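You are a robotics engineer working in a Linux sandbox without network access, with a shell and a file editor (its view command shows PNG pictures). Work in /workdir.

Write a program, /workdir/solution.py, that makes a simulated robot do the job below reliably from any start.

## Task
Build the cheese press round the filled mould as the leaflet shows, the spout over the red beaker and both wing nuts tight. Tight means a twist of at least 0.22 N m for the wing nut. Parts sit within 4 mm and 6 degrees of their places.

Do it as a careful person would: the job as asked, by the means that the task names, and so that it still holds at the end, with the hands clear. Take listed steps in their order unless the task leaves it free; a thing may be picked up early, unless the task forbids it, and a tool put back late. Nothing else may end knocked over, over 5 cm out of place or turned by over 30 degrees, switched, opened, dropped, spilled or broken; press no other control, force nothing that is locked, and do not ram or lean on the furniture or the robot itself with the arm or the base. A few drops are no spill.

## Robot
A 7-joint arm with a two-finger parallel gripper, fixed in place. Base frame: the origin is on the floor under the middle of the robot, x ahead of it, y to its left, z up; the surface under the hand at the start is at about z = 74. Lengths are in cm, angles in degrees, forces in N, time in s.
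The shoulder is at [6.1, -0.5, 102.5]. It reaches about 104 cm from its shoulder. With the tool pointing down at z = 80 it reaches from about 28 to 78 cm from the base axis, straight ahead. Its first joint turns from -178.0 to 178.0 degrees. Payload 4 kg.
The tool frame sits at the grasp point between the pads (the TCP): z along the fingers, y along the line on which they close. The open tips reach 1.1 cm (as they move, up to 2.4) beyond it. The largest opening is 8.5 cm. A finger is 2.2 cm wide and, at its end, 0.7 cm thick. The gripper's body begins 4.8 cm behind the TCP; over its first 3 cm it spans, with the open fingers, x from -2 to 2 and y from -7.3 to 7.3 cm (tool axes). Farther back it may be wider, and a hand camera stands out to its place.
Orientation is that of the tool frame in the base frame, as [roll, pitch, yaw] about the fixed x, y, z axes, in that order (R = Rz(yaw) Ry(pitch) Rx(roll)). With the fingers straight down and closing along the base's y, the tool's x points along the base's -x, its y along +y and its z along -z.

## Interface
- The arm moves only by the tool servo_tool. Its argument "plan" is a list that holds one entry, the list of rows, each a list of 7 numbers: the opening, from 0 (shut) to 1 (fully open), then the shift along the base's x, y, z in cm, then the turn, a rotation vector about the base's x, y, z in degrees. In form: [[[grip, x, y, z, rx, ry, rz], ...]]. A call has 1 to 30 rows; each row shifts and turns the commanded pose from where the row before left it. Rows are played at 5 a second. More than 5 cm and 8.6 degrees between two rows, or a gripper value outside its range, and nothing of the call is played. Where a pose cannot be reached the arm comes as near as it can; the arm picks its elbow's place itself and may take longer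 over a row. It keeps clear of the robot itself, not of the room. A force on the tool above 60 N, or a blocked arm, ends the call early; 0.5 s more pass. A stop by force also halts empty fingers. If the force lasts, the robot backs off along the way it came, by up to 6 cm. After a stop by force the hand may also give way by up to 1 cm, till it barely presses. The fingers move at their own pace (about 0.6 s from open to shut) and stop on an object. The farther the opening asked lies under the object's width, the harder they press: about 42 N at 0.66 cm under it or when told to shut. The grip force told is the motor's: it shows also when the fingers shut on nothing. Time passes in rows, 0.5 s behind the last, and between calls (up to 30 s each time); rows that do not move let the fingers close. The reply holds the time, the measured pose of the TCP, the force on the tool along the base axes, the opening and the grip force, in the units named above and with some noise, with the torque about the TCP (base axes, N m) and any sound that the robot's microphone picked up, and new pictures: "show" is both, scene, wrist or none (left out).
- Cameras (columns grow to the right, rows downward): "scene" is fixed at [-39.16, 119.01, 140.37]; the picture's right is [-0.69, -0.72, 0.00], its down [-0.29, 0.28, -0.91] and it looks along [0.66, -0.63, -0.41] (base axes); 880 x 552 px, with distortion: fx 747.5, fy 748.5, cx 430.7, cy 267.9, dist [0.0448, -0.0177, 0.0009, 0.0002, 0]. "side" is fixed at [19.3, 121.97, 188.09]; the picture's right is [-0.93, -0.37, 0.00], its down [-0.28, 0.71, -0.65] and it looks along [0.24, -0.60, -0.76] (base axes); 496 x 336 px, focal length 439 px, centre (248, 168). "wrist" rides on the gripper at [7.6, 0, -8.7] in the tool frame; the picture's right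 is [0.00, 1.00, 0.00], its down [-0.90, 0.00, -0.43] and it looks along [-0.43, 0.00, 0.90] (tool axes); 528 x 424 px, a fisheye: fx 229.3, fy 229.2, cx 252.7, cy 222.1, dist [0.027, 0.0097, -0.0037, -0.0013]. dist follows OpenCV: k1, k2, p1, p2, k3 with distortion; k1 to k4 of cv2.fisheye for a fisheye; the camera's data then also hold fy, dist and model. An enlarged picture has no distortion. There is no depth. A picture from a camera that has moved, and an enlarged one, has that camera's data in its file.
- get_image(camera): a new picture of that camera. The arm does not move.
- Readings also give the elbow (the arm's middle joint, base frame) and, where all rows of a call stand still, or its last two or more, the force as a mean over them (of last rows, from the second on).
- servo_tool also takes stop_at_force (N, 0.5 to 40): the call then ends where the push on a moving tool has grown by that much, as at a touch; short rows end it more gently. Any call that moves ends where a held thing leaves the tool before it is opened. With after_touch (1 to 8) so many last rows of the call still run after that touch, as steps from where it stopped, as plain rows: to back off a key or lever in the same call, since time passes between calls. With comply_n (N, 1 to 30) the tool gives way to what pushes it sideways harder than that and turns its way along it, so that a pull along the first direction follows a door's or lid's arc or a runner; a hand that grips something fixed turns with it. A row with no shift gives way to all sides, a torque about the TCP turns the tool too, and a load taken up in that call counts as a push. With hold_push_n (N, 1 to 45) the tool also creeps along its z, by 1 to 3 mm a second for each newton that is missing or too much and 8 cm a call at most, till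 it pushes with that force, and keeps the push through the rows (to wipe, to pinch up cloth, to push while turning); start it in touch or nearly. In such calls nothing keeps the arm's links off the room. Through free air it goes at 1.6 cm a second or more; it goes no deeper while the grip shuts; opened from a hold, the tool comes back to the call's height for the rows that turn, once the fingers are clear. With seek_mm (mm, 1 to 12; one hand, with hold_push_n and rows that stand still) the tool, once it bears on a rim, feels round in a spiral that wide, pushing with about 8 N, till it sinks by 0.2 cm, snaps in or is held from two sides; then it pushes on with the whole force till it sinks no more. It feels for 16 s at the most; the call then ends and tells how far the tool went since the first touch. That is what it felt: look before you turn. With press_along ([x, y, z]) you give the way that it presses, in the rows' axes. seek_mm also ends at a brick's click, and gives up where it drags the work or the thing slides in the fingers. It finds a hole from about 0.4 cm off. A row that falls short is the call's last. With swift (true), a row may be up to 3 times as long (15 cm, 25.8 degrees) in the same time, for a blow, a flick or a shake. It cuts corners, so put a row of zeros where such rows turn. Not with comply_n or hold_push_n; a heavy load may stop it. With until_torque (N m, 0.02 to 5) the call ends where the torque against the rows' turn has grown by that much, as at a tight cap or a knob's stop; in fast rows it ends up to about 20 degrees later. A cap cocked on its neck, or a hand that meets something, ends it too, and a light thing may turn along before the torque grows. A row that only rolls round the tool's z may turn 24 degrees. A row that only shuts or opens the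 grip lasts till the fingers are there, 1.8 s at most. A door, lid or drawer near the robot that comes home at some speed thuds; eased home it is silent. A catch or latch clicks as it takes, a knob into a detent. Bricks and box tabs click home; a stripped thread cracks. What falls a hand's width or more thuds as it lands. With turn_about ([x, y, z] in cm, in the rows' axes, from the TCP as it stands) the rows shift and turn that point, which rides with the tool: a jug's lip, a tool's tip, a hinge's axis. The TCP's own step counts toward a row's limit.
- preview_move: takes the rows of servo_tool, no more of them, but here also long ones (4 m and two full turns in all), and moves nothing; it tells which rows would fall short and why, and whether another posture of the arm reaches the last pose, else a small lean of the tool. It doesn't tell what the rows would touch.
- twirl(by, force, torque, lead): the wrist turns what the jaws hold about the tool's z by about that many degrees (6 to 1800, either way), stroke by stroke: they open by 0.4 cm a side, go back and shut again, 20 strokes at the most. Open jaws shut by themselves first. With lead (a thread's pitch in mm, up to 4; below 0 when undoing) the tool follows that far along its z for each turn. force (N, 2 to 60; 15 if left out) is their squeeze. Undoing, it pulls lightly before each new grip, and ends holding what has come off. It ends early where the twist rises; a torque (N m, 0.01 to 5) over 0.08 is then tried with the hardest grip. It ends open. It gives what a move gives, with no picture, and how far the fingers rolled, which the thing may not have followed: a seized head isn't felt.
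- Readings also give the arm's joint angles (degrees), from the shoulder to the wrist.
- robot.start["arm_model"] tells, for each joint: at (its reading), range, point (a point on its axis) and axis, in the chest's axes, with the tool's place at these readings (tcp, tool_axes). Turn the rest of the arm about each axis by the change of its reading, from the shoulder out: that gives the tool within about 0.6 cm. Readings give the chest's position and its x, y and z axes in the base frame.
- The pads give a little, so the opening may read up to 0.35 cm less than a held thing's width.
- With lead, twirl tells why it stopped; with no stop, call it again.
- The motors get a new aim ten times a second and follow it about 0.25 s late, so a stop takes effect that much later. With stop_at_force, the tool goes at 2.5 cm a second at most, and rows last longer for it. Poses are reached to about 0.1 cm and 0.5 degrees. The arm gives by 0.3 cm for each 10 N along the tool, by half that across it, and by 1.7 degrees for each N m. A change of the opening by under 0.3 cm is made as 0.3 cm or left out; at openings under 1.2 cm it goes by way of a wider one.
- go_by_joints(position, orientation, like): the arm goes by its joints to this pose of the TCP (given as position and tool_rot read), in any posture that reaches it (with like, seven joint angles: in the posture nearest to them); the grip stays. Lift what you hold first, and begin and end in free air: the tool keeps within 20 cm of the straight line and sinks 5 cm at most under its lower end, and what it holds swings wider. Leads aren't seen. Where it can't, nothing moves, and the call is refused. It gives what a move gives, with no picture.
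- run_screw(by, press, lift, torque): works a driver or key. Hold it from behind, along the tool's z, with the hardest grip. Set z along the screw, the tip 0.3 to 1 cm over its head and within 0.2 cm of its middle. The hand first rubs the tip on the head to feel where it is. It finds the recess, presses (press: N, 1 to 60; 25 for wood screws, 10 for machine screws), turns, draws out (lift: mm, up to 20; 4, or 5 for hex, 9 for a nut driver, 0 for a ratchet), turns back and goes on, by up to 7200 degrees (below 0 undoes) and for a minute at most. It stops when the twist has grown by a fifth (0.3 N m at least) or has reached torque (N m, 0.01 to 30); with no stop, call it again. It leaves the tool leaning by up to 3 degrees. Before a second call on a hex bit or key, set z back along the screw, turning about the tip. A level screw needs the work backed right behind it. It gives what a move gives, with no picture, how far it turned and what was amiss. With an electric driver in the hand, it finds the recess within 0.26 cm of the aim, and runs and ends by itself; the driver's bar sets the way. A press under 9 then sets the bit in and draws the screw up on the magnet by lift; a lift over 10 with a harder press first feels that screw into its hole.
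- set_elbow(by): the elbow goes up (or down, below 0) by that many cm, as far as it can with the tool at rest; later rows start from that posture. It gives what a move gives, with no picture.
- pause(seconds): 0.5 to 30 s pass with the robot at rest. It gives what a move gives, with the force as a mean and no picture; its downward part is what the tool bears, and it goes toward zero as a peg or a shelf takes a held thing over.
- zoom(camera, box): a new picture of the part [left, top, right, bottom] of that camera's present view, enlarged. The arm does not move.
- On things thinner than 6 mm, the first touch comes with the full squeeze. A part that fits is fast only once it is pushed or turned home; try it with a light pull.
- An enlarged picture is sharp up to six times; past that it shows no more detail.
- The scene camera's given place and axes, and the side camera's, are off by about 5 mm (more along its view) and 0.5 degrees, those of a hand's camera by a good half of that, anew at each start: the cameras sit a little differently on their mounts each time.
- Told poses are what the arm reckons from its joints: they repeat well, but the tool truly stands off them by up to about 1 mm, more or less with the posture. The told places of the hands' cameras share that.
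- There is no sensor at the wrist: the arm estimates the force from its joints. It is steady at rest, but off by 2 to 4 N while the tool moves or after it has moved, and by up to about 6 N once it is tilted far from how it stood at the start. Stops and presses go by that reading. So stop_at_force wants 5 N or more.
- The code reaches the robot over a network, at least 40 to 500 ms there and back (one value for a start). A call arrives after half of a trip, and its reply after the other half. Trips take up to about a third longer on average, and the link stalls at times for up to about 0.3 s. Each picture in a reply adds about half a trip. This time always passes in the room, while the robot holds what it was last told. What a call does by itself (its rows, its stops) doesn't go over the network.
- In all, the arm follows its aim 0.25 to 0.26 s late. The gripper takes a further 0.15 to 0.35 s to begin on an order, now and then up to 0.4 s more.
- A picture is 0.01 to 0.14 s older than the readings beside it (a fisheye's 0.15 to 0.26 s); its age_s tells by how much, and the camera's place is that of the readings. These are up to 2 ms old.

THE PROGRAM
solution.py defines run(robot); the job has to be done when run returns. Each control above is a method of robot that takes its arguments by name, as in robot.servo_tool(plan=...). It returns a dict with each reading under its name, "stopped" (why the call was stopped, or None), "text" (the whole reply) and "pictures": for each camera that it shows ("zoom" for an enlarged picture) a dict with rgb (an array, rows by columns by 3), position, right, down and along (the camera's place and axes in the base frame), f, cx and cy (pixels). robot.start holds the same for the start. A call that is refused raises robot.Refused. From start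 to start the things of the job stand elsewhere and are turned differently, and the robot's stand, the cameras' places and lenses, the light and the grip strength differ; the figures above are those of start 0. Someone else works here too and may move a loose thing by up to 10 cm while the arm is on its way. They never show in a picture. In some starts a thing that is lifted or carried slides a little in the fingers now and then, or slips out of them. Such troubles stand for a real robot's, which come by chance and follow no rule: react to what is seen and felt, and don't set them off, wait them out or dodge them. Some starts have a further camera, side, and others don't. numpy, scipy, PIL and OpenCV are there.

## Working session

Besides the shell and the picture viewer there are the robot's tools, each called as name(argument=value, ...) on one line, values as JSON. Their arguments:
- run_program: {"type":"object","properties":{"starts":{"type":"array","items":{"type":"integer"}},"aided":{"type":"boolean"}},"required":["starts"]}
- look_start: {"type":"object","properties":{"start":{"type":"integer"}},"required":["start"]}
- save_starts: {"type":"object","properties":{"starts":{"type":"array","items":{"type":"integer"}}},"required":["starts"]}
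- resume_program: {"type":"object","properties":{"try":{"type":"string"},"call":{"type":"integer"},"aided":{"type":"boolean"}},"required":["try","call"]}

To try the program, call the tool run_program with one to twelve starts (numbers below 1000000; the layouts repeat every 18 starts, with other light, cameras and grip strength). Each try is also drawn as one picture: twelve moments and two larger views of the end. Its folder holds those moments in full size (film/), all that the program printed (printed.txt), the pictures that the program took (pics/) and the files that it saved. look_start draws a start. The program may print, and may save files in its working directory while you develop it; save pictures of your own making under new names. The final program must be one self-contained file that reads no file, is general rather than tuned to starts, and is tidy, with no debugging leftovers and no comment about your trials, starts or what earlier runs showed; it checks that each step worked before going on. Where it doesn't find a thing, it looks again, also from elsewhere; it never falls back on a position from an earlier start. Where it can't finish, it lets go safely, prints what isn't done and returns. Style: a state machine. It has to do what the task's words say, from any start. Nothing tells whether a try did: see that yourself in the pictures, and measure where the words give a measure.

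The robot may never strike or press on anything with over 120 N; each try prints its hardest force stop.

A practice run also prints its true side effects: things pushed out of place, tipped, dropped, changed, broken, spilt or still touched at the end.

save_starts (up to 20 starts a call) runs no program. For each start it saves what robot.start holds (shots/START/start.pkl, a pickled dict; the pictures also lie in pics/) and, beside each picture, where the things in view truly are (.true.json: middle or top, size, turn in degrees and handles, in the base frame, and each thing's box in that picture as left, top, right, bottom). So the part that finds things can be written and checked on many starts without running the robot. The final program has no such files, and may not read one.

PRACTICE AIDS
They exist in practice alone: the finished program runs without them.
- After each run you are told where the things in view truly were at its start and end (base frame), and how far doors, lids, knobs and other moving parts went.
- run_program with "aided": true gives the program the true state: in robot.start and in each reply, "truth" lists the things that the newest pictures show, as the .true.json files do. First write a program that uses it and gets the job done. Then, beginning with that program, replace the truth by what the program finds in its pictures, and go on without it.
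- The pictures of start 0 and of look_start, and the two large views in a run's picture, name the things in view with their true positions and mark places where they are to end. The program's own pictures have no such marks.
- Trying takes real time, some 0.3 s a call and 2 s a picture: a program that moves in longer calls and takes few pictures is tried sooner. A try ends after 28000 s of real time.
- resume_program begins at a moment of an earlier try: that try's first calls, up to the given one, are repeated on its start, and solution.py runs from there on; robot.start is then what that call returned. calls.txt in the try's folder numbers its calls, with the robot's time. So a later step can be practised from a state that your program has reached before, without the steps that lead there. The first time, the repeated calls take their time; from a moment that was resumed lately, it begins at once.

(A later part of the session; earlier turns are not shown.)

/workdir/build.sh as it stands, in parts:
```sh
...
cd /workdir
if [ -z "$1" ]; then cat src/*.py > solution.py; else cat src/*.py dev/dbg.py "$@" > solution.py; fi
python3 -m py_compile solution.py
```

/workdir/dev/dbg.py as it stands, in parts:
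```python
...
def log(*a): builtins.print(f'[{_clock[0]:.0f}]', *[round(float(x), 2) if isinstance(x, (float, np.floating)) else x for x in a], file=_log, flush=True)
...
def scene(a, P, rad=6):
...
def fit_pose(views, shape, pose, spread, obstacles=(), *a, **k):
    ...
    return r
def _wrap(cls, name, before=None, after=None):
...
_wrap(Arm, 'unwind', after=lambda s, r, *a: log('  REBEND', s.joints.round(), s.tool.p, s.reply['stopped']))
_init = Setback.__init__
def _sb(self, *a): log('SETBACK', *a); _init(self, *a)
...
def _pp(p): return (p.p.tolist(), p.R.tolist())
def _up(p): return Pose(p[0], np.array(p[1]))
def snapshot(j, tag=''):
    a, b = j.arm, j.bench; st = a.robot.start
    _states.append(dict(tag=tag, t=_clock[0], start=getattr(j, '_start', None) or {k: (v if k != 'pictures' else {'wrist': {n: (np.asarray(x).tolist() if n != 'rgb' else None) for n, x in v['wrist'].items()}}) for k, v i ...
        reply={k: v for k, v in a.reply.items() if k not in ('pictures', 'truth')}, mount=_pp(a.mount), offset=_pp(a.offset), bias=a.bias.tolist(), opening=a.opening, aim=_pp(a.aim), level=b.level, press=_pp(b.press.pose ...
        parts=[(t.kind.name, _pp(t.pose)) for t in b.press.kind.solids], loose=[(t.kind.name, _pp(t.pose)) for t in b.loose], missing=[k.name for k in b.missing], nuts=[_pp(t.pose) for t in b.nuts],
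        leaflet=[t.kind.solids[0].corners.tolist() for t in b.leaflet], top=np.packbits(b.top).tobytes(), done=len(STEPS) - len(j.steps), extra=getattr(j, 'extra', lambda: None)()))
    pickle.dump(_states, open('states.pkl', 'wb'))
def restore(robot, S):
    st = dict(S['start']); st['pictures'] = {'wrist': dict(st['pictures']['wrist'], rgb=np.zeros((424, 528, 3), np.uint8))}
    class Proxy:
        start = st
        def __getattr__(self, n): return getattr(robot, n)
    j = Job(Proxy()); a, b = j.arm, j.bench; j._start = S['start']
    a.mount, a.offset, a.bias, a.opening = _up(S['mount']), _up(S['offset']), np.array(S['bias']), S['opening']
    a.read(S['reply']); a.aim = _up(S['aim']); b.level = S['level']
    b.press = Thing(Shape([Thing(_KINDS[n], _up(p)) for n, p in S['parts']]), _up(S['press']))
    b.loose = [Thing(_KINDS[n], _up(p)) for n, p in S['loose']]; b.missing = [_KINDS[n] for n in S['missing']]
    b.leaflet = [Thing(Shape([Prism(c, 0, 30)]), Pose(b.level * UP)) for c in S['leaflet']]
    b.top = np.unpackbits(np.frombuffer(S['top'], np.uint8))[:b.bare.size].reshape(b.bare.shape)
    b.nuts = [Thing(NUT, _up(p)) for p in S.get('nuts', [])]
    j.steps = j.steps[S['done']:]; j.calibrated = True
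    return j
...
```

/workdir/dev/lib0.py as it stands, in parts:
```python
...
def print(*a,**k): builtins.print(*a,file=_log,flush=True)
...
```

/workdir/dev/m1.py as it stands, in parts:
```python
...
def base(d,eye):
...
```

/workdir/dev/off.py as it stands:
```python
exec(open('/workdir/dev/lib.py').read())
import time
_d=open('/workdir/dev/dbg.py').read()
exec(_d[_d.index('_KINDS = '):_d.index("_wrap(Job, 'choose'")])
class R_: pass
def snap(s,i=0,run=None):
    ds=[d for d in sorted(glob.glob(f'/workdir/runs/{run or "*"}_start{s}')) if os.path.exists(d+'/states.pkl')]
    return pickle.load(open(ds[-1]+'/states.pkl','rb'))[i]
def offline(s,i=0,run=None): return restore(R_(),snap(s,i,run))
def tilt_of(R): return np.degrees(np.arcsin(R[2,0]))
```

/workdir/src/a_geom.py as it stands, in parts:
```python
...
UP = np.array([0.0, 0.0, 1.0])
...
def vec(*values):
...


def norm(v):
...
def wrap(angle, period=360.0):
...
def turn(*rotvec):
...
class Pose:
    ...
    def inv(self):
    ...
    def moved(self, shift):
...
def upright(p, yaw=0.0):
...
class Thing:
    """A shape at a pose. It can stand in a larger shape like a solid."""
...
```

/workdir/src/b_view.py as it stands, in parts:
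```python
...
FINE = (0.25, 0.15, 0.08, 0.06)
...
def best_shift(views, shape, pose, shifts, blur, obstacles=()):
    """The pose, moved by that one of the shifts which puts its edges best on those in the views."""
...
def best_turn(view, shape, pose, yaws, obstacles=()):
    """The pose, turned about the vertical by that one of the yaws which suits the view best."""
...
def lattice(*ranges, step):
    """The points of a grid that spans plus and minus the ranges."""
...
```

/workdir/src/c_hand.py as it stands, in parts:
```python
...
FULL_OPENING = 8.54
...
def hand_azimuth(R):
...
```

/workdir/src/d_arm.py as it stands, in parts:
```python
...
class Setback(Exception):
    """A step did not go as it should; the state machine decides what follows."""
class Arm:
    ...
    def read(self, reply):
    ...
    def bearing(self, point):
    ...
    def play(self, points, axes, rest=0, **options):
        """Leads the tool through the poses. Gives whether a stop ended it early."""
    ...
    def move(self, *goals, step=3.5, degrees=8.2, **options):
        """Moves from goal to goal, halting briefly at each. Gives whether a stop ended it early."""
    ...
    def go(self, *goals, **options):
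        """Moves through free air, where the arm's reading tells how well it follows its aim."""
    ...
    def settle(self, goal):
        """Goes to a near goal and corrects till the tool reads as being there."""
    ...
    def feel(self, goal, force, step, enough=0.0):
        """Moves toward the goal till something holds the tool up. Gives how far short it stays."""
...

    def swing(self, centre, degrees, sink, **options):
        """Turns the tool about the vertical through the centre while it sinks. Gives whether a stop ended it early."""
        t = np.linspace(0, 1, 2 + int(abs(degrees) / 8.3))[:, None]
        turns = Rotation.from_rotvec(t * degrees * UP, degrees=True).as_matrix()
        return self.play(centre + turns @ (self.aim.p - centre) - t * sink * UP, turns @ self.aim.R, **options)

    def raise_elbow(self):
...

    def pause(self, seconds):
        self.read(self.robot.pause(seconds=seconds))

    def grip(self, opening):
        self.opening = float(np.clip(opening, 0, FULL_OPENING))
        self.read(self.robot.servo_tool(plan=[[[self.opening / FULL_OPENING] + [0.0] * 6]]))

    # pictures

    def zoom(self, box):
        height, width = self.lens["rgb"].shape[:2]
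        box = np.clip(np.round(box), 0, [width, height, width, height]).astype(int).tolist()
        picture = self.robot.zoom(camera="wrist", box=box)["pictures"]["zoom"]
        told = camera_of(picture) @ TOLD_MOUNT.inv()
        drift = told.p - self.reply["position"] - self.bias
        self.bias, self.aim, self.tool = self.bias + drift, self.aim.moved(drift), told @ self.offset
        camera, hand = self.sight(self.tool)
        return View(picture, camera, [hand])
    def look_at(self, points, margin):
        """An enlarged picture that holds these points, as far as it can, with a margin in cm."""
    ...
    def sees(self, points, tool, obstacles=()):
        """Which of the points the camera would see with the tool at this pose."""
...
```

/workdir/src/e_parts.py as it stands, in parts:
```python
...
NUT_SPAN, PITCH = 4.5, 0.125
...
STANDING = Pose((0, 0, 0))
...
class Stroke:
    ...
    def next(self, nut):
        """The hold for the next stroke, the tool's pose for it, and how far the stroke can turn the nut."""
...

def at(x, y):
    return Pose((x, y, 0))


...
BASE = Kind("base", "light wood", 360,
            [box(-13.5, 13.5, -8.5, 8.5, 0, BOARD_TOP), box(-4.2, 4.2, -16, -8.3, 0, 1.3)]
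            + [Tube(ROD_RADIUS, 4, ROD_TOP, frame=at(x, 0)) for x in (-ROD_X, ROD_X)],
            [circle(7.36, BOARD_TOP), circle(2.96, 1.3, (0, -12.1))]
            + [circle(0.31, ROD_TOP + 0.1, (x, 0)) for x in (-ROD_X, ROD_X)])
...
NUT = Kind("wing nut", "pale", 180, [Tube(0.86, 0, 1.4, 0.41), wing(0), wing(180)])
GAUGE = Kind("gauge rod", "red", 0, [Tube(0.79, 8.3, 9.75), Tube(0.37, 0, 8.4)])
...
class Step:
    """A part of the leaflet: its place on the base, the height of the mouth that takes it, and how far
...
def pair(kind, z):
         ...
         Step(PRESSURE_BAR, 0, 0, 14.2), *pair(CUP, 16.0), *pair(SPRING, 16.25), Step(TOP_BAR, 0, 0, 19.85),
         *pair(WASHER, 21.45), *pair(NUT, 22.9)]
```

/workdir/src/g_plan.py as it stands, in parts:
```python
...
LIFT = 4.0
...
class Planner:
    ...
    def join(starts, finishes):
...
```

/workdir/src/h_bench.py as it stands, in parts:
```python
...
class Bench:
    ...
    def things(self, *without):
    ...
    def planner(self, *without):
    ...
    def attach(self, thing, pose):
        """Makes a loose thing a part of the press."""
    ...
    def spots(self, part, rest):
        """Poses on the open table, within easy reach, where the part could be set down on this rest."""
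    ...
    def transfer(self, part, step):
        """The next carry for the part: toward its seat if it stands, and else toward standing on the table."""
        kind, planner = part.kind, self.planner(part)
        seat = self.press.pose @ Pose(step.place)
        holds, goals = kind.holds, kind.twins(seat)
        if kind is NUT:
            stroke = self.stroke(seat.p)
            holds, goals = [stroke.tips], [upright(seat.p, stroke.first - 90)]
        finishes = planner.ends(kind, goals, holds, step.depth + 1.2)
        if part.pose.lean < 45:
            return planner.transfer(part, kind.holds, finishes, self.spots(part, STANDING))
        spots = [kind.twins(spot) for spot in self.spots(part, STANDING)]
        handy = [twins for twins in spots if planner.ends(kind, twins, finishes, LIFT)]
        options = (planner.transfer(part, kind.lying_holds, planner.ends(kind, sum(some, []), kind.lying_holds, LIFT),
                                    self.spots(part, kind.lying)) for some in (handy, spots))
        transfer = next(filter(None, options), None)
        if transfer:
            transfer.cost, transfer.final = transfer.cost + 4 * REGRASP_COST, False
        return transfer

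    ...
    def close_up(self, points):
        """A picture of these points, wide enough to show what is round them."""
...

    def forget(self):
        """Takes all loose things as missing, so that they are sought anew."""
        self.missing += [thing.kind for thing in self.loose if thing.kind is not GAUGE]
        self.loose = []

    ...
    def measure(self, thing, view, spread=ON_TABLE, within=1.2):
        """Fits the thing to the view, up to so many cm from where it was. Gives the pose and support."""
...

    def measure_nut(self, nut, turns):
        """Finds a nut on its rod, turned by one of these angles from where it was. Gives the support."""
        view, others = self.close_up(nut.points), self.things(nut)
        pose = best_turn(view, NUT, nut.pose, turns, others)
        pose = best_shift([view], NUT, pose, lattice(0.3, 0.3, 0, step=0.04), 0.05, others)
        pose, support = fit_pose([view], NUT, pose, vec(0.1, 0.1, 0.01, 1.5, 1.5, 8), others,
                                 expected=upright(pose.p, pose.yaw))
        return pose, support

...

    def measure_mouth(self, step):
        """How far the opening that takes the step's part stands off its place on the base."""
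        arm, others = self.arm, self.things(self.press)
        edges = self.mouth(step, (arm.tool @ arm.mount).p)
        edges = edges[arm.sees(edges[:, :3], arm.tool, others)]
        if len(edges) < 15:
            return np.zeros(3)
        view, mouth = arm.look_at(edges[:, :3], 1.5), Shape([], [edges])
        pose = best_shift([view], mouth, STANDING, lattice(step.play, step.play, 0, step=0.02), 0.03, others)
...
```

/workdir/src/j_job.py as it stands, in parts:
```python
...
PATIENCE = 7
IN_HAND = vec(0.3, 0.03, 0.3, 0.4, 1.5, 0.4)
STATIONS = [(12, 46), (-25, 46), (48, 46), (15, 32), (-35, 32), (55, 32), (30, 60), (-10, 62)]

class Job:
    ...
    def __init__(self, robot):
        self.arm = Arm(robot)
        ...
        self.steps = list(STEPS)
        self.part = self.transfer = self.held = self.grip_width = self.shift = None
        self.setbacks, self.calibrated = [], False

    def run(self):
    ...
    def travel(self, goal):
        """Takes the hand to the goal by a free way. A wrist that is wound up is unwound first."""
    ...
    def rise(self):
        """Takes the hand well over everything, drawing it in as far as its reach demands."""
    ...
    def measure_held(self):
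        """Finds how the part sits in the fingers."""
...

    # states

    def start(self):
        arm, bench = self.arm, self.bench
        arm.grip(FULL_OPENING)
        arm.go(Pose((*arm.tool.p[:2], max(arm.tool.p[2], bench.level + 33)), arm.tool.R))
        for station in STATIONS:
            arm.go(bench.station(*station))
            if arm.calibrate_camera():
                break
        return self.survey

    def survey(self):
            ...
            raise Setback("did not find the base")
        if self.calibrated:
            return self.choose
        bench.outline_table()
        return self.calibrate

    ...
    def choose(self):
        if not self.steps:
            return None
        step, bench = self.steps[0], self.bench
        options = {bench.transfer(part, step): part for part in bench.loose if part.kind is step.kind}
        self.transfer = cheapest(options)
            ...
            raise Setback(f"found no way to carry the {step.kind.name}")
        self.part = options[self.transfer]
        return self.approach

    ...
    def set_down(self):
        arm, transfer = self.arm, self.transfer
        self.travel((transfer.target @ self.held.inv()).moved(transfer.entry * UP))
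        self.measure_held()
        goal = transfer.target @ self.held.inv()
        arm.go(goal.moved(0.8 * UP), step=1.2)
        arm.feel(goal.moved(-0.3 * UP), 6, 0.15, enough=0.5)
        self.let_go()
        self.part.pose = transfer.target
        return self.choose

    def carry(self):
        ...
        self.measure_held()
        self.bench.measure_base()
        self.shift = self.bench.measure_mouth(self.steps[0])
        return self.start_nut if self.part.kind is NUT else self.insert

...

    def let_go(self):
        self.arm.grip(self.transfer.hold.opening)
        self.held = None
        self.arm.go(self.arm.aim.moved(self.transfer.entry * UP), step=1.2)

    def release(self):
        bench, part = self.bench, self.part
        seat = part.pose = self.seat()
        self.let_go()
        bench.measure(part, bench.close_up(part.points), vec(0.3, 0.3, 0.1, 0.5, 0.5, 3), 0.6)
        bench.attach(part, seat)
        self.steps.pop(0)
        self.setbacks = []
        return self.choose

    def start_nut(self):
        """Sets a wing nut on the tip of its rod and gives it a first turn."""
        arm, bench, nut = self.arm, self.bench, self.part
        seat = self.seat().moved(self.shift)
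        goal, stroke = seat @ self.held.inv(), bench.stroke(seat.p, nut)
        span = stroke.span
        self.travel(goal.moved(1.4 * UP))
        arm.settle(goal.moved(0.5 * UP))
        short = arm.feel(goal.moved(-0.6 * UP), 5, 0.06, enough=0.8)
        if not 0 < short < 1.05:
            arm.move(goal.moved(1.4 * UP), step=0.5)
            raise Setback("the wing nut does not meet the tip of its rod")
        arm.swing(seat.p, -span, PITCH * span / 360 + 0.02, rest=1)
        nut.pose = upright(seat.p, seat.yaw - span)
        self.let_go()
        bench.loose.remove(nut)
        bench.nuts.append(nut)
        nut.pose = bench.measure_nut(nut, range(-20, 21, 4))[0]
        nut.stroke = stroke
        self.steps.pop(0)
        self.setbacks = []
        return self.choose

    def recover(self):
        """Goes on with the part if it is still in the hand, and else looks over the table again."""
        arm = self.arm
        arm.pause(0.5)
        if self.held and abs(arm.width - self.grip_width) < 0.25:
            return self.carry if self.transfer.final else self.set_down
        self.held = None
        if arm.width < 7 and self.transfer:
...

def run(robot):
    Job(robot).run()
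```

```bash
cd /workdir
grep -a "fit release" runs/014_start2/log.txt runs/014_start4/log.txt | sed -E 's/ +/ /g; s/.*start//' | cut -c1-130; grep -a "fit measure_base" runs/014_start[24]/log.txt | awk '{for(i=1;i<=NF;i++) if($i=="sup") printf "%s ", $(i+1)}'; echo; grep -a "fit measure_mouth" runs/014_start[24]/log.txt | awk '{for(i=1;i<=NF;i++) if($i=="sup") printf "%s ", $(i+1)}'; cat dev/t2.py
```

```text
2/log.txt:[84] fit release beaker #43 sup 0.95 [67.56 27.85 74.85] yaw -68.29 lean 0.1
2/log.txt:[119] fit release pan #49 sup 0.88 [68.97 15.82 78.25] yaw -171.41 lean 0.3
2/log.txt:[158] fit release draining plate #55 sup 0.67 [68.84 15.74 78.65] yaw -173.04 lean 0.3
2/log.txt:[193] fit release mould #61 sup 0.89 [68.85 15.88 79.33] yaw 111.66 lean 0.2
2/log.txt:[226] fit release follower #67 sup 0.39 [69.2 15.69 83.64] yaw 36.73 lean 0.1
2/log.txt:[261] fit release pusher #73 sup 0.93 [68.82 15.88 84.68] yaw 6.77 lean 0.2
2/log.txt:[300] fit release pressure bar #79 sup 0.84 [68.98 15.85 88.16] yaw 6.82 lean 0.2
2/log.txt:[338] fit release spring cup #85 sup 0.93 [78.84 16.91 89.88] yaw 6.77 lean 0.1
2/log.txt:[372] fit release spring cup #91 sup 0.98 [59.03 14.64 89.92] yaw 21.76 lean 0.2
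2/log.txt:[414] fit release spring #97 sup 0.75 [78.84 17. 90.18] yaw 6.67 lean 0.4
2/log.txt:[453] fit release spring #103 sup 0.75 [59.02 14.65 90.22] yaw 21.86 lean 0.7
2/log.txt:[487] fit release top bar #109 sup 0.87 [69.02 15.77 93.91] yaw 6.36 lean 0.2
2/log.txt:[542] fit release washer #118 sup 0.90 [79. 16.96 95.44] yaw 6.76 lean 0.1
2/log.txt:[577] fit release washer #124 sup 0.87 [59.11 14.59 95.37] yaw 21.73 lean 0.2
4/log.txt:[94] fit release beaker #58 sup 1.00 [50.17 24.19 74.76] yaw -12.82 lean 0.0
4/log.txt:[130] fit release pan #64 sup 0.86 [62.41 24.85 78.24] yaw -87.36 lean 0.2
4/log.txt:[163] fit release draining plate #70 sup 0.65 [62.31 24.95 78.61] yaw 91.85 lean 0.3
4/log.txt:[192] fit release mould #76 sup 0.73 [62.51 24.95 79.28] yaw 122.17 lean 0.1
4/log.txt:[226] fit release follower #82 sup 0.59 [62.98 24.8 83.71] yaw 13.45 lean 0.2
4/log.txt:[257] fit release pusher #88 sup 0.92 [62.51 24.92 84.61] yaw 17.20 lean 0.0
4/log.txt:[296] fit release pressure bar #94 sup 0.82 [62.35 24.7 88.13] yaw 91.79 lean 0.2
4/log.txt:[336] fit release spring cup #100 sup 0.96 [61.99 34.72 89.84] yaw 32.13 lean 0.0
4/log.txt:[376] fit release spring cup #106 sup 0.99 [62.78 14.82 89.86] yaw 17.19 lean 0.2
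4/log.txt:[413] fit release spring #112 sup 0.67 [61.99 34.74 90.22] yaw 32.15 lean 0.4
4/log.txt:[470] fit release spring #134 sup 0.73 [62.77 14.83 90.24] yaw 17.20 lean 0.4
4/log.txt:[535] fit release top bar #156 sup 0.91 [62.42 24.89 93.69] yaw 92.34 lean 0.7
4/log.txt:[573] fit release washer #162 sup 0.84 [62.05 34.75 95.39] yaw 32.13 lean 0.1
4/log.txt:[602] fit release washer #168 sup 0.84 [62.78 14.86 95.34] yaw 17.21 lean 0.1
0.95 0.93 0.89 0.98 0.89 0.99 0.93 0.91 0.88 0.81 0.88 0.89 0.70 0.74 0.91 0.82 0.97 0.91 0.91 0.98 0.91 0.89 0.78 0.86 0.84 0.81 0.91 0.77 0.79 
0.74 0.96 0.88 0.92 0.98 0.95 0.93 0.76 0.84 0.77 0.89 0.95 0.90 0.81 0.86 0.73 0.69 0.79 0.54 1.00 1.00 0.89 1.00 0.77 0.84 0.77 0.89 0.64 0.77 exec(open('/workdir/dev/off.py').read())
only=os.environ.get('ONLY')
for s in map(int,sys.argv[1:]):
    j=offline(s); b,arm=j.bench,j.arm; out=[]; t0=time.time(); n=0
    while j.steps:
        st=j.steps[0]; k=st.kind
        if only and k.name not in only.split(','):
            b.attach([t for t in b.loose if t.kind is k][0],b.press.pose@Pose(st.place)); j.steps.pop(0); continue
        try: j.choose()
        except Setback: out.append(k.name+' XXX'); j.steps.pop(0); continue
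        t=j.transfer; tl=t.hold.tool; j.held=tl.inv(); arm.width=t.hold.width
        tag=f'{k.name[:3]}{k.name[-1]} {t.cost%32:.0f}/{tilt_of(t.source.R@tl.R):.0f}'
        if not t.final:
            n+=1; out.append(tag+f'>{tilt_of(t.target.R@tl.R):.0f} VIA'); j.part.pose=t.target
            if n>3: j.steps.pop(0); out.append('LOOP')
            continue
        n=0; out.append(tag); b.attach(j.part,j.seat()); j.steps.pop(0)
    print(s,f'{time.time()-t0:.0f}s',' | '.join(out),flush=True)
```

```bash
cd /workdir && python3 - <<'E'
def sub(p, pairs):
    s=open(p).read()
    for a,b in pairs:
        assert s.count(a)==1, (p, s.count(a), a)
        s=s.replace(a,b)
    open(p,'w').write(s)
sub('src/d_arm.py', [
('''    def swing(self, centre, degrees, sink, **options):
        """Turns the tool about the vertical through the centre while it sinks. Gives whether a stop ended it early."""
        t = np.linspace(0, 1, 2 + int(abs(degrees) / 8.3))[:, None]
        turns = Rotation.from_rotvec(t * degrees * UP, degrees=True).as_matrix()
        return self.play(centre + turns @ (self.aim.p - centre) - t * sink * UP, turns @ self.aim.R, **options)
''','''    def screw(self, centre, degrees, pace=8.3, **options):
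        """Leads the tool clockwise down an upright thread through the centre. Gives whether a stop ended it early."""
        angles = np.linspace(0, degrees, 2 + int(degrees / pace))[:, None] * UP
        turns = Rotation.from_rotvec(-angles, degrees=True).as_matrix()
        return self.play(centre + turns @ (self.aim.p - centre) - angles * PITCH / 360, turns @ self.aim.R, **options)
'''),
('''    # pictures

    def zoom''','''    def unload(self, opening, centre):
        """Opens the fingers. Gives the clockwise twist about the centre that they bore till then."""
        force, torque = self.force, self.torque
        self.grip(opening)
        return float((torque - self.torque + np.cross(self.tool.p - centre, force - self.force) / 100)[2])

    # pictures

    def zoom'''),
])
sub('src/e_parts.py', [
('''def at(x, y):''','''class Nut(Thing):
    """A wing nut on its rod, with the stroke that turns it and the greatest twist that it has withstood."""

    def __init__(self, pose, stroke):
        super().__init__(NUT, pose)
        self.stroke, self.twist, self.stalls = stroke, 0.0, 0

    def advance(self, degrees):
        self.pose = upright(self.pose.p - PITCH * degrees / 360 * UP, self.pose.yaw - degrees)


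def at(x, y):'''),
('''*pair(NUT, 22.9)]''','''*pair(NUT, 22.9), Step(GAUGE, 0, 0, 14.2, 21.41, 0.1)]'''),
])
sub('src/h_bench.py', [
('''        if part.pose.lean < 45:
            return planner.transfer(part, kind.holds, finishes, self.spots(part, STANDING))
''','''        if part.pose.lean < 45:
            return planner.transfer(part, kind.holds, finishes, () if kind is GAUGE else self.spots(part, STANDING))
'''),
('''    def forget(self):''','''    def overlook(self, point):
        """The station from which the camera looks down on the point, a little from the side."""
        return self.station(self.arm.bearing(point), np.clip(norm((point - self.arm.shoulder)[:2]) - 12, 30, 56))

    def forget(self):'''),
])
s=open('src/h_bench.py').read()
a=s.index('    def measure_nut('); b=s.index('    def measure_mouth(')
s=s[:a]+'''    def measure_nut(self, nut, anew=False):
        """Updates how far a nut on its rod is turned and, if anew, where it stands. Gives how far it lagged."""
        others = self.things(nut)
        for turns in (range(-16, 61, 4), range(-88, 91, 3)):
            view = self.close_up(nut.points)
            pose = best_turn(view, NUT, nut.pose, turns, others)
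            pose = best_shift([view], NUT, pose, lattice(0.3, 0.3, 0, step=0.04), 0.05, others)
            pose, support = fit_pose([view], NUT, pose, vec(0.1, 0.1, 0.01, 1.5, 1.5, 8), others,
                                     expected=upright(pose.p, pose.yaw))
            if support > 0.52:
                break
        if support < 0.42:
            raise Setback("the wing nut does not sit on its rod as it should")
        lag = wrap(pose.yaw - nut.pose.yaw, 180)
        nut.advance(-lag)
        if anew:
            nut.pose = nut.pose.moved((pose.p - nut.pose.p) * [1, 1, 0])
        return lag

    def around_base(self, pose):
        """All that may hide the base's edges if it stands at this pose."""
        return self.things(self.press) + [Thing(part.kind, pose @ part.pose) for part in self.press.kind.solids[1:]]

    def fit_base(self, view, start, within, step):
        pose = best_shift([view], BASE, start, lattice(within, within, 0, step=step), 0.7 * step, self.around_base(start))
        return fit_pose([view], BASE, pose, vec(0.3, 0.3, 0.02, 0.01, 0.01, 10 * step), self.around_base(pose),
                        expected=upright((*pose.p[:2], self.level), pose.yaw), reaches=(2.5 * step, *FINE[1:]))

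    def measure_base(self):
        """Updates where the press stands from the edges of its base. Gives how far it has moved."""
        press, before = self.press, self.press.pose
        points = before @ BASE.points
        seen = self.arm.sees(points, self.arm.tool, self.around_base(before))
        pose, support = self.fit_base(self.close_up(points[seen]), before, 0.8, 0.1)
        if support < 0.6:
            view = self.arm.look_at(points, 11)
            pose, support = max([(pose, support)] + [self.fit_base(view, before @ upright((0, 0, 0), yaw), 12, 0.3)
                                                     for yaw in range(-32, 33, 4)], key=lambda fit: fit[1])
        if support < 0.45:
            raise Setback("the press is not where it was")
        for thing in [press] + self.nuts:
            thing.pose = pose @ before.inv() @ thing.pose
        return norm(pose.p - before.p)

'''+s[b:]
open('src/h_bench.py','w').write(s)

s=open('src/j_job.py').read()
a=s.index('    def release(self):'); b=s.index('def run(robot):')
s=s[:a]+'''    def release(self):
        """Lets the part go and looks whether it stays in its place."""
        bench, part = self.bench, self.part
        seat = part.pose = self.seat()
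        self.let_go()
        for second_look in (False, True):
            if second_look:
                self.travel(bench.overlook(seat.p))
            pose, support = bench.measure(part, bench.close_up(part.points), SEATED, 0.6)
            if support > 0.3 and norm(pose.p - seat.p) < 0.7:
                bench.attach(part, seat)
                return self.next_step
        raise Setback(f"the {part.kind.name} did not stay in its place")

    def next_step(self):
        self.steps.pop(0)
        self.setbacks = []
        return self.choose

    def start_nut(self):
        """Sets a wing nut on the tip of its rod and gives it a first turn."""
        arm, bench = self.arm, self.bench
        seat = self.seat().moved(self.shift)
        goal, nut = seat @ self.held.inv(), Nut(seat, bench.stroke(seat.p, self.part))
        self.travel(goal.moved(1.4 * UP))
        arm.settle(goal.moved(0.5 * UP))
        if not 0 < arm.feel(goal.moved(-0.6 * UP), 5, 0.06, enough=0.8) < 1.05:
            arm.move(goal.moved(1.4 * UP), step=0.5)
            raise Setback("the wing nut does not meet the tip of its rod")
        arm.screw(seat.p, nut.stroke.span, rest=1)
        nut.pose = upright(seat.p, seat.yaw - nut.stroke.span)
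        self.let_go()
        bench.loose[bench.loose.index(self.part)] = nut
        bench.measure_nut(nut, anew=True)
        bench.loose.remove(nut)
        bench.nuts.append(nut)
        return self.next_step

    def reach_nut(self):
        """Puts the open fingers round the loose nut that stands highest, so that the top bar comes down level."""
        arm, bench = self.arm, self.bench
        nut = self.part = max(self.loose_nuts(), key=lambda nut: nut.pose.p[2] - 0.01 * norm(nut.pose.p - arm.tool.p))
        hold, tool, _ = nut.stroke.next(nut.pose)
        arm.grip(hold.opening)
        self.travel(tool.moved(LIFT * UP))
        if bench.measure_base() > 1:
            return self.reach_nut
        bench.measure_nut(nut, anew=True)
        arm.go(nut.stroke.next(nut.pose)[1], step=1.2)
        bench.measure_nut(nut, anew=True)
        return self.turn_nut

    def turn_nut(self):
        """One stroke down the thread, a slow one near the washer."""
        nut = self.part
        snug = nut.pose.p[2] < self.bench.level + SNUG
        if snug and any(other.pose.p[2] > self.bench.level + SNUG for other in self.loose_nuts()):
            return self.leave_nut
        if nut.pose.p[2] < self.bench.level + SNUG - 0.8 or nut.stalls > 8:
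            nut.stalls = 0
            raise Setback("the wing nut does not get tight")
        twist, checked = self.stroke(180, 3.2 if snug else 8.3, 0.4)
        return self.prove_nut if checked or twist > TIGHT else self.turn_nut

    def prove_nut(self):
        """A few degrees more, to measure the twist that the nut withstands."""
        nut = self.part
        twist, _ = self.stroke(5 + 2 * (nut.stalls % 4), 3.2, 0.9)
        nut.twist, nut.stalls = max(nut.twist, twist), nut.stalls + 1
        return self.leave_nut if nut.twist > TIGHT else self.turn_nut

    def leave_nut(self):
        self.arm.go(self.arm.aim.moved(LIFT * UP), step=1.2)
        return self.choose

    def recover(self):
        """Goes on with the part if it is still in the hand, and else looks over the table again."""
        arm = self.arm
        arm.pause(0.5)
        if self.held and abs(arm.width - self.grip_width) < 0.25:
            return self.carry if self.transfer.final else self.set_down
        self.held = None
        arm.grip(max(arm.opening, self.hold.opening if self.hold else 0))
        arm.move(arm.aim.moved(LIFT * UP), step=1.2, stop_at_force=15)
        return self.survey

    def give_up(self):
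        """Puts back what the hand holds, and tells what is not done."""
        undone = [step.kind.name for step in self.steps] + ["tightening a wing nut" for _ in self.loose_nuts()]
        print("Not done:", ", ".join(undone) or "taking the hand clear", "- the last trouble:", self.setbacks[-1])
        if self.held:
            self.transfer.target, self.transfer.entry = self.transfer.source, self.transfer.lift
            self.put_down()
        self.arm.grip(max(self.arm.opening, self.hold.opening if self.hold else 0))
        self.rise()

    def finish(self):
        self.rise()
        print("The press is built; the wing nuts withstood", *(f"{nut.twist:.2f}" for nut in self.bench.nuts), "N m.")


'''+s[b:]
open('src/j_job.py','w').write(s)
sub('src/j_job.py', [
('''IN_HAND = vec(0.3, 0.03, 0.3, 0.4, 1.5, 0.4)
''','''SNUG, TIGHT = 22.33, 0.35
IN_HAND = vec(0.3, 0.03, 0.3, 0.4, 1.5, 0.4)
SEATED = vec(0.3, 0.3, 0.1, 0.5, 0.5, 3)
'''),
('self.part = self.transfer = self.held =','self.part = self.transfer = self.hold = self.held ='),
('''    # states
''','''    def put_down(self):
        """Sets the part in the hand down at the target of its transfer."""
        arm, transfer = self.arm, self.transfer
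        self.travel((transfer.target @ self.held.inv()).moved(transfer.entry * UP))
        self.measure_held()
        goal = transfer.target @ self.held.inv()
        arm.go(goal.moved(0.8 * UP), step=1.2)
        arm.feel(goal.moved(-0.3 * UP), 6, 0.15, enough=0.5)
        self.let_go()
        self.part.pose = transfer.target

    def let_go(self):
        self.arm.grip(self.hold.opening)
        self.held = None
        self.arm.go(self.arm.aim.moved(self.transfer.entry * UP), step=1.2)

    def loose_nuts(self):
        return [nut for nut in self.bench.nuts if nut.twist <= TIGHT]

    def stroke(self, most, pace, torque):
        """Takes a new hold on the nut and turns it by so many degrees at the most, or till it resists.

        Gives the twist that it bore at the end, and whether it held the hand up."""
        arm, nut = self.arm, self.part
        self.hold, tool, angle = nut.stroke.next(nut.pose)
        arm.go(tool, degrees=14, swift=True)
        arm.grip(self.hold.width - 1.0)
        if abs(arm.width - self.hold.width) > 0.4 or arm.width < 0.15:
            raise Setback("the fingers missed the wing nut")
        angle, before = min(angle, most), hand_azimuth(arm.tool.R)
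        stopped = arm.screw(nut.pose.p, angle, pace, rest=3, until_torque=torque)
        nut.advance(angle - wrap(hand_azimuth(arm.tool.R) - before + angle))
        twist = arm.unload(self.hold.opening, nut.pose.p)
        lag = self.bench.measure_nut(nut)
        if angle > 45 and not stopped and lag < 6:
            nut.stalls = 0
        return twist, stopped or lag >= 6

    # states
'''),
('''        if not self.steps:
            return None
        step, bench = self.steps[0], self.bench
''','''        if len(self.bench.nuts) == 2 and self.loose_nuts():
            return self.reach_nut
        if not self.steps:
            return self.finish
        step, bench = self.steps[0], self.bench
'''),
('''        self.part = options[self.transfer]
''','''        self.part, self.hold = options[self.transfer], self.transfer.hold
'''),
('''        arm, transfer = self.arm, self.transfer
        self.travel((transfer.target @ self.held.inv()).moved(transfer.entry * UP))
        self.measure_held()
        goal = transfer.target @ self.held.inv()
        arm.go(goal.moved(0.8 * UP), step=1.2)
        arm.feel(goal.moved(-0.3 * UP), 6, 0.15, enough=0.5)
        self.let_go()
        self.part.pose = transfer.target
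        return self.choose
''','''        self.put_down()
        return self.choose
'''),
('''    def let_go(self):
        self.arm.grip(self.transfer.hold.opening)
        self.held = None
        self.arm.go(self.arm.aim.moved(self.transfer.entry * UP), step=1.2)

''',''),
('''        self.bench.measure_base()
        self.shift = self.bench.measure_mouth(self.steps[0])
''','''        if self.bench.measure_base() > 1:
            return self.carry
        self.shift = self.bench.measure_mouth(self.steps[0])
'''),
('''        if self.calibrated:
            return self.choose
''','''        if self.calibrated:
            return self.choose
'''),
('''        arm.grip(FULL_OPENING)
        for index, station in enumerate(STATIONS):
''','''        arm.grip(FULL_OPENING)
        if self.calibrated:
            self.travel(bench.overlook(bench.press.pose.p))
            bench.measure_base()
        for index, station in enumerate(STATIONS):
'''),
])
sub('dev/dbg.py', [
("nuts=[_pp(t.pose) for t in b.nuts],","nuts=[_pp(t.pose) for t in b.nuts], twists=[t.twist for t in b.nuts],"),
("    b.nuts = [Thing(NUT, _up(p)) for p in S.get('nuts', [])]\n","""    b.nuts = [Nut(_up(p), b.stroke(vec(*p[0][:2], b.level + 22.9))) for p in S.get('nuts', [])]
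    for n, t in zip(b.nuts, S.get('twists', [])): n.twist = t
"""),
("_init = Setback.__init__","""_wrap(Job, 'stroke', after=lambda s, r, most, *a: log('S', f'{"far" if s.part is max(s.bench.nuts, key=lambda n: norm(n.pose.p[:2])) else "near"} {"tips" if s.hold is s.part.stroke.tips else "face"} z {s.part.pose.p[2]-s.bench.level:.3f} most {most} TW {r[0]:.2f} lag {s.bench._lag:.0f}', r[1]))
_wrap(Bench, 'measure_nut', after=lambda s, r, *a, **k: setattr(s, '_lag', r))
_wrap(Job, 'reach_nut', after=lambda s, r: log('== nut span', s.part.stroke.span, 'tilt', np.degrees(np.arcsin(s.part.stroke.tips.tool.R[2, 0]))))
_wrap(Job, 'finish', after=lambda s, r: (log('FINISHED', [round(n.twist, 2) for n in s.bench.nuts]), scene(s.arm, s.bench.press.pose.p + 13 * UP, 16)))
_wrap(Job, 'give_up', before=lambda s: log('GIVEUP'))
_init = Setback.__init__"""),
])
E
./build.sh dev/none.py; ONLY="gauge rod" python3 dev/t2.py 0 1 2 3 4 5 6 7 8 9 10 11
```

```text
0 0s gaud 0/18
1 0s gaud 0/18Traceback (most recent call last):
  File "/workdir/dev/t2.py", line 11, in <module>
    t=j.transfer; tl=t.hold.tool; j.held=tl.inv(); arm.width=t.hold.width
                     ^^^^^^
AttributeError: 'NoneType' object has no attribute 'hold'
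```

```bash
cd /workdir && sed -i 's/j=offline(s);/j=offline(s,0,os.environ.get("RUN","014"));/' dev/t2.py && ONLY="gauge rod" python3 dev/t2.py 2 3 4 5 6 7 8 9 10 11
```

```text
2 0s gaud 0/10
3 0s gaud 0/18
4 0s gaud 0/10
5 0s gaud 0/18
6 0s gaud 0/18
7 0s gaud 0/18
8 0s gaud 0/10
9 0s gaud 0/18
10 0s gaud 0/18
11 0s gaud 0/18
```

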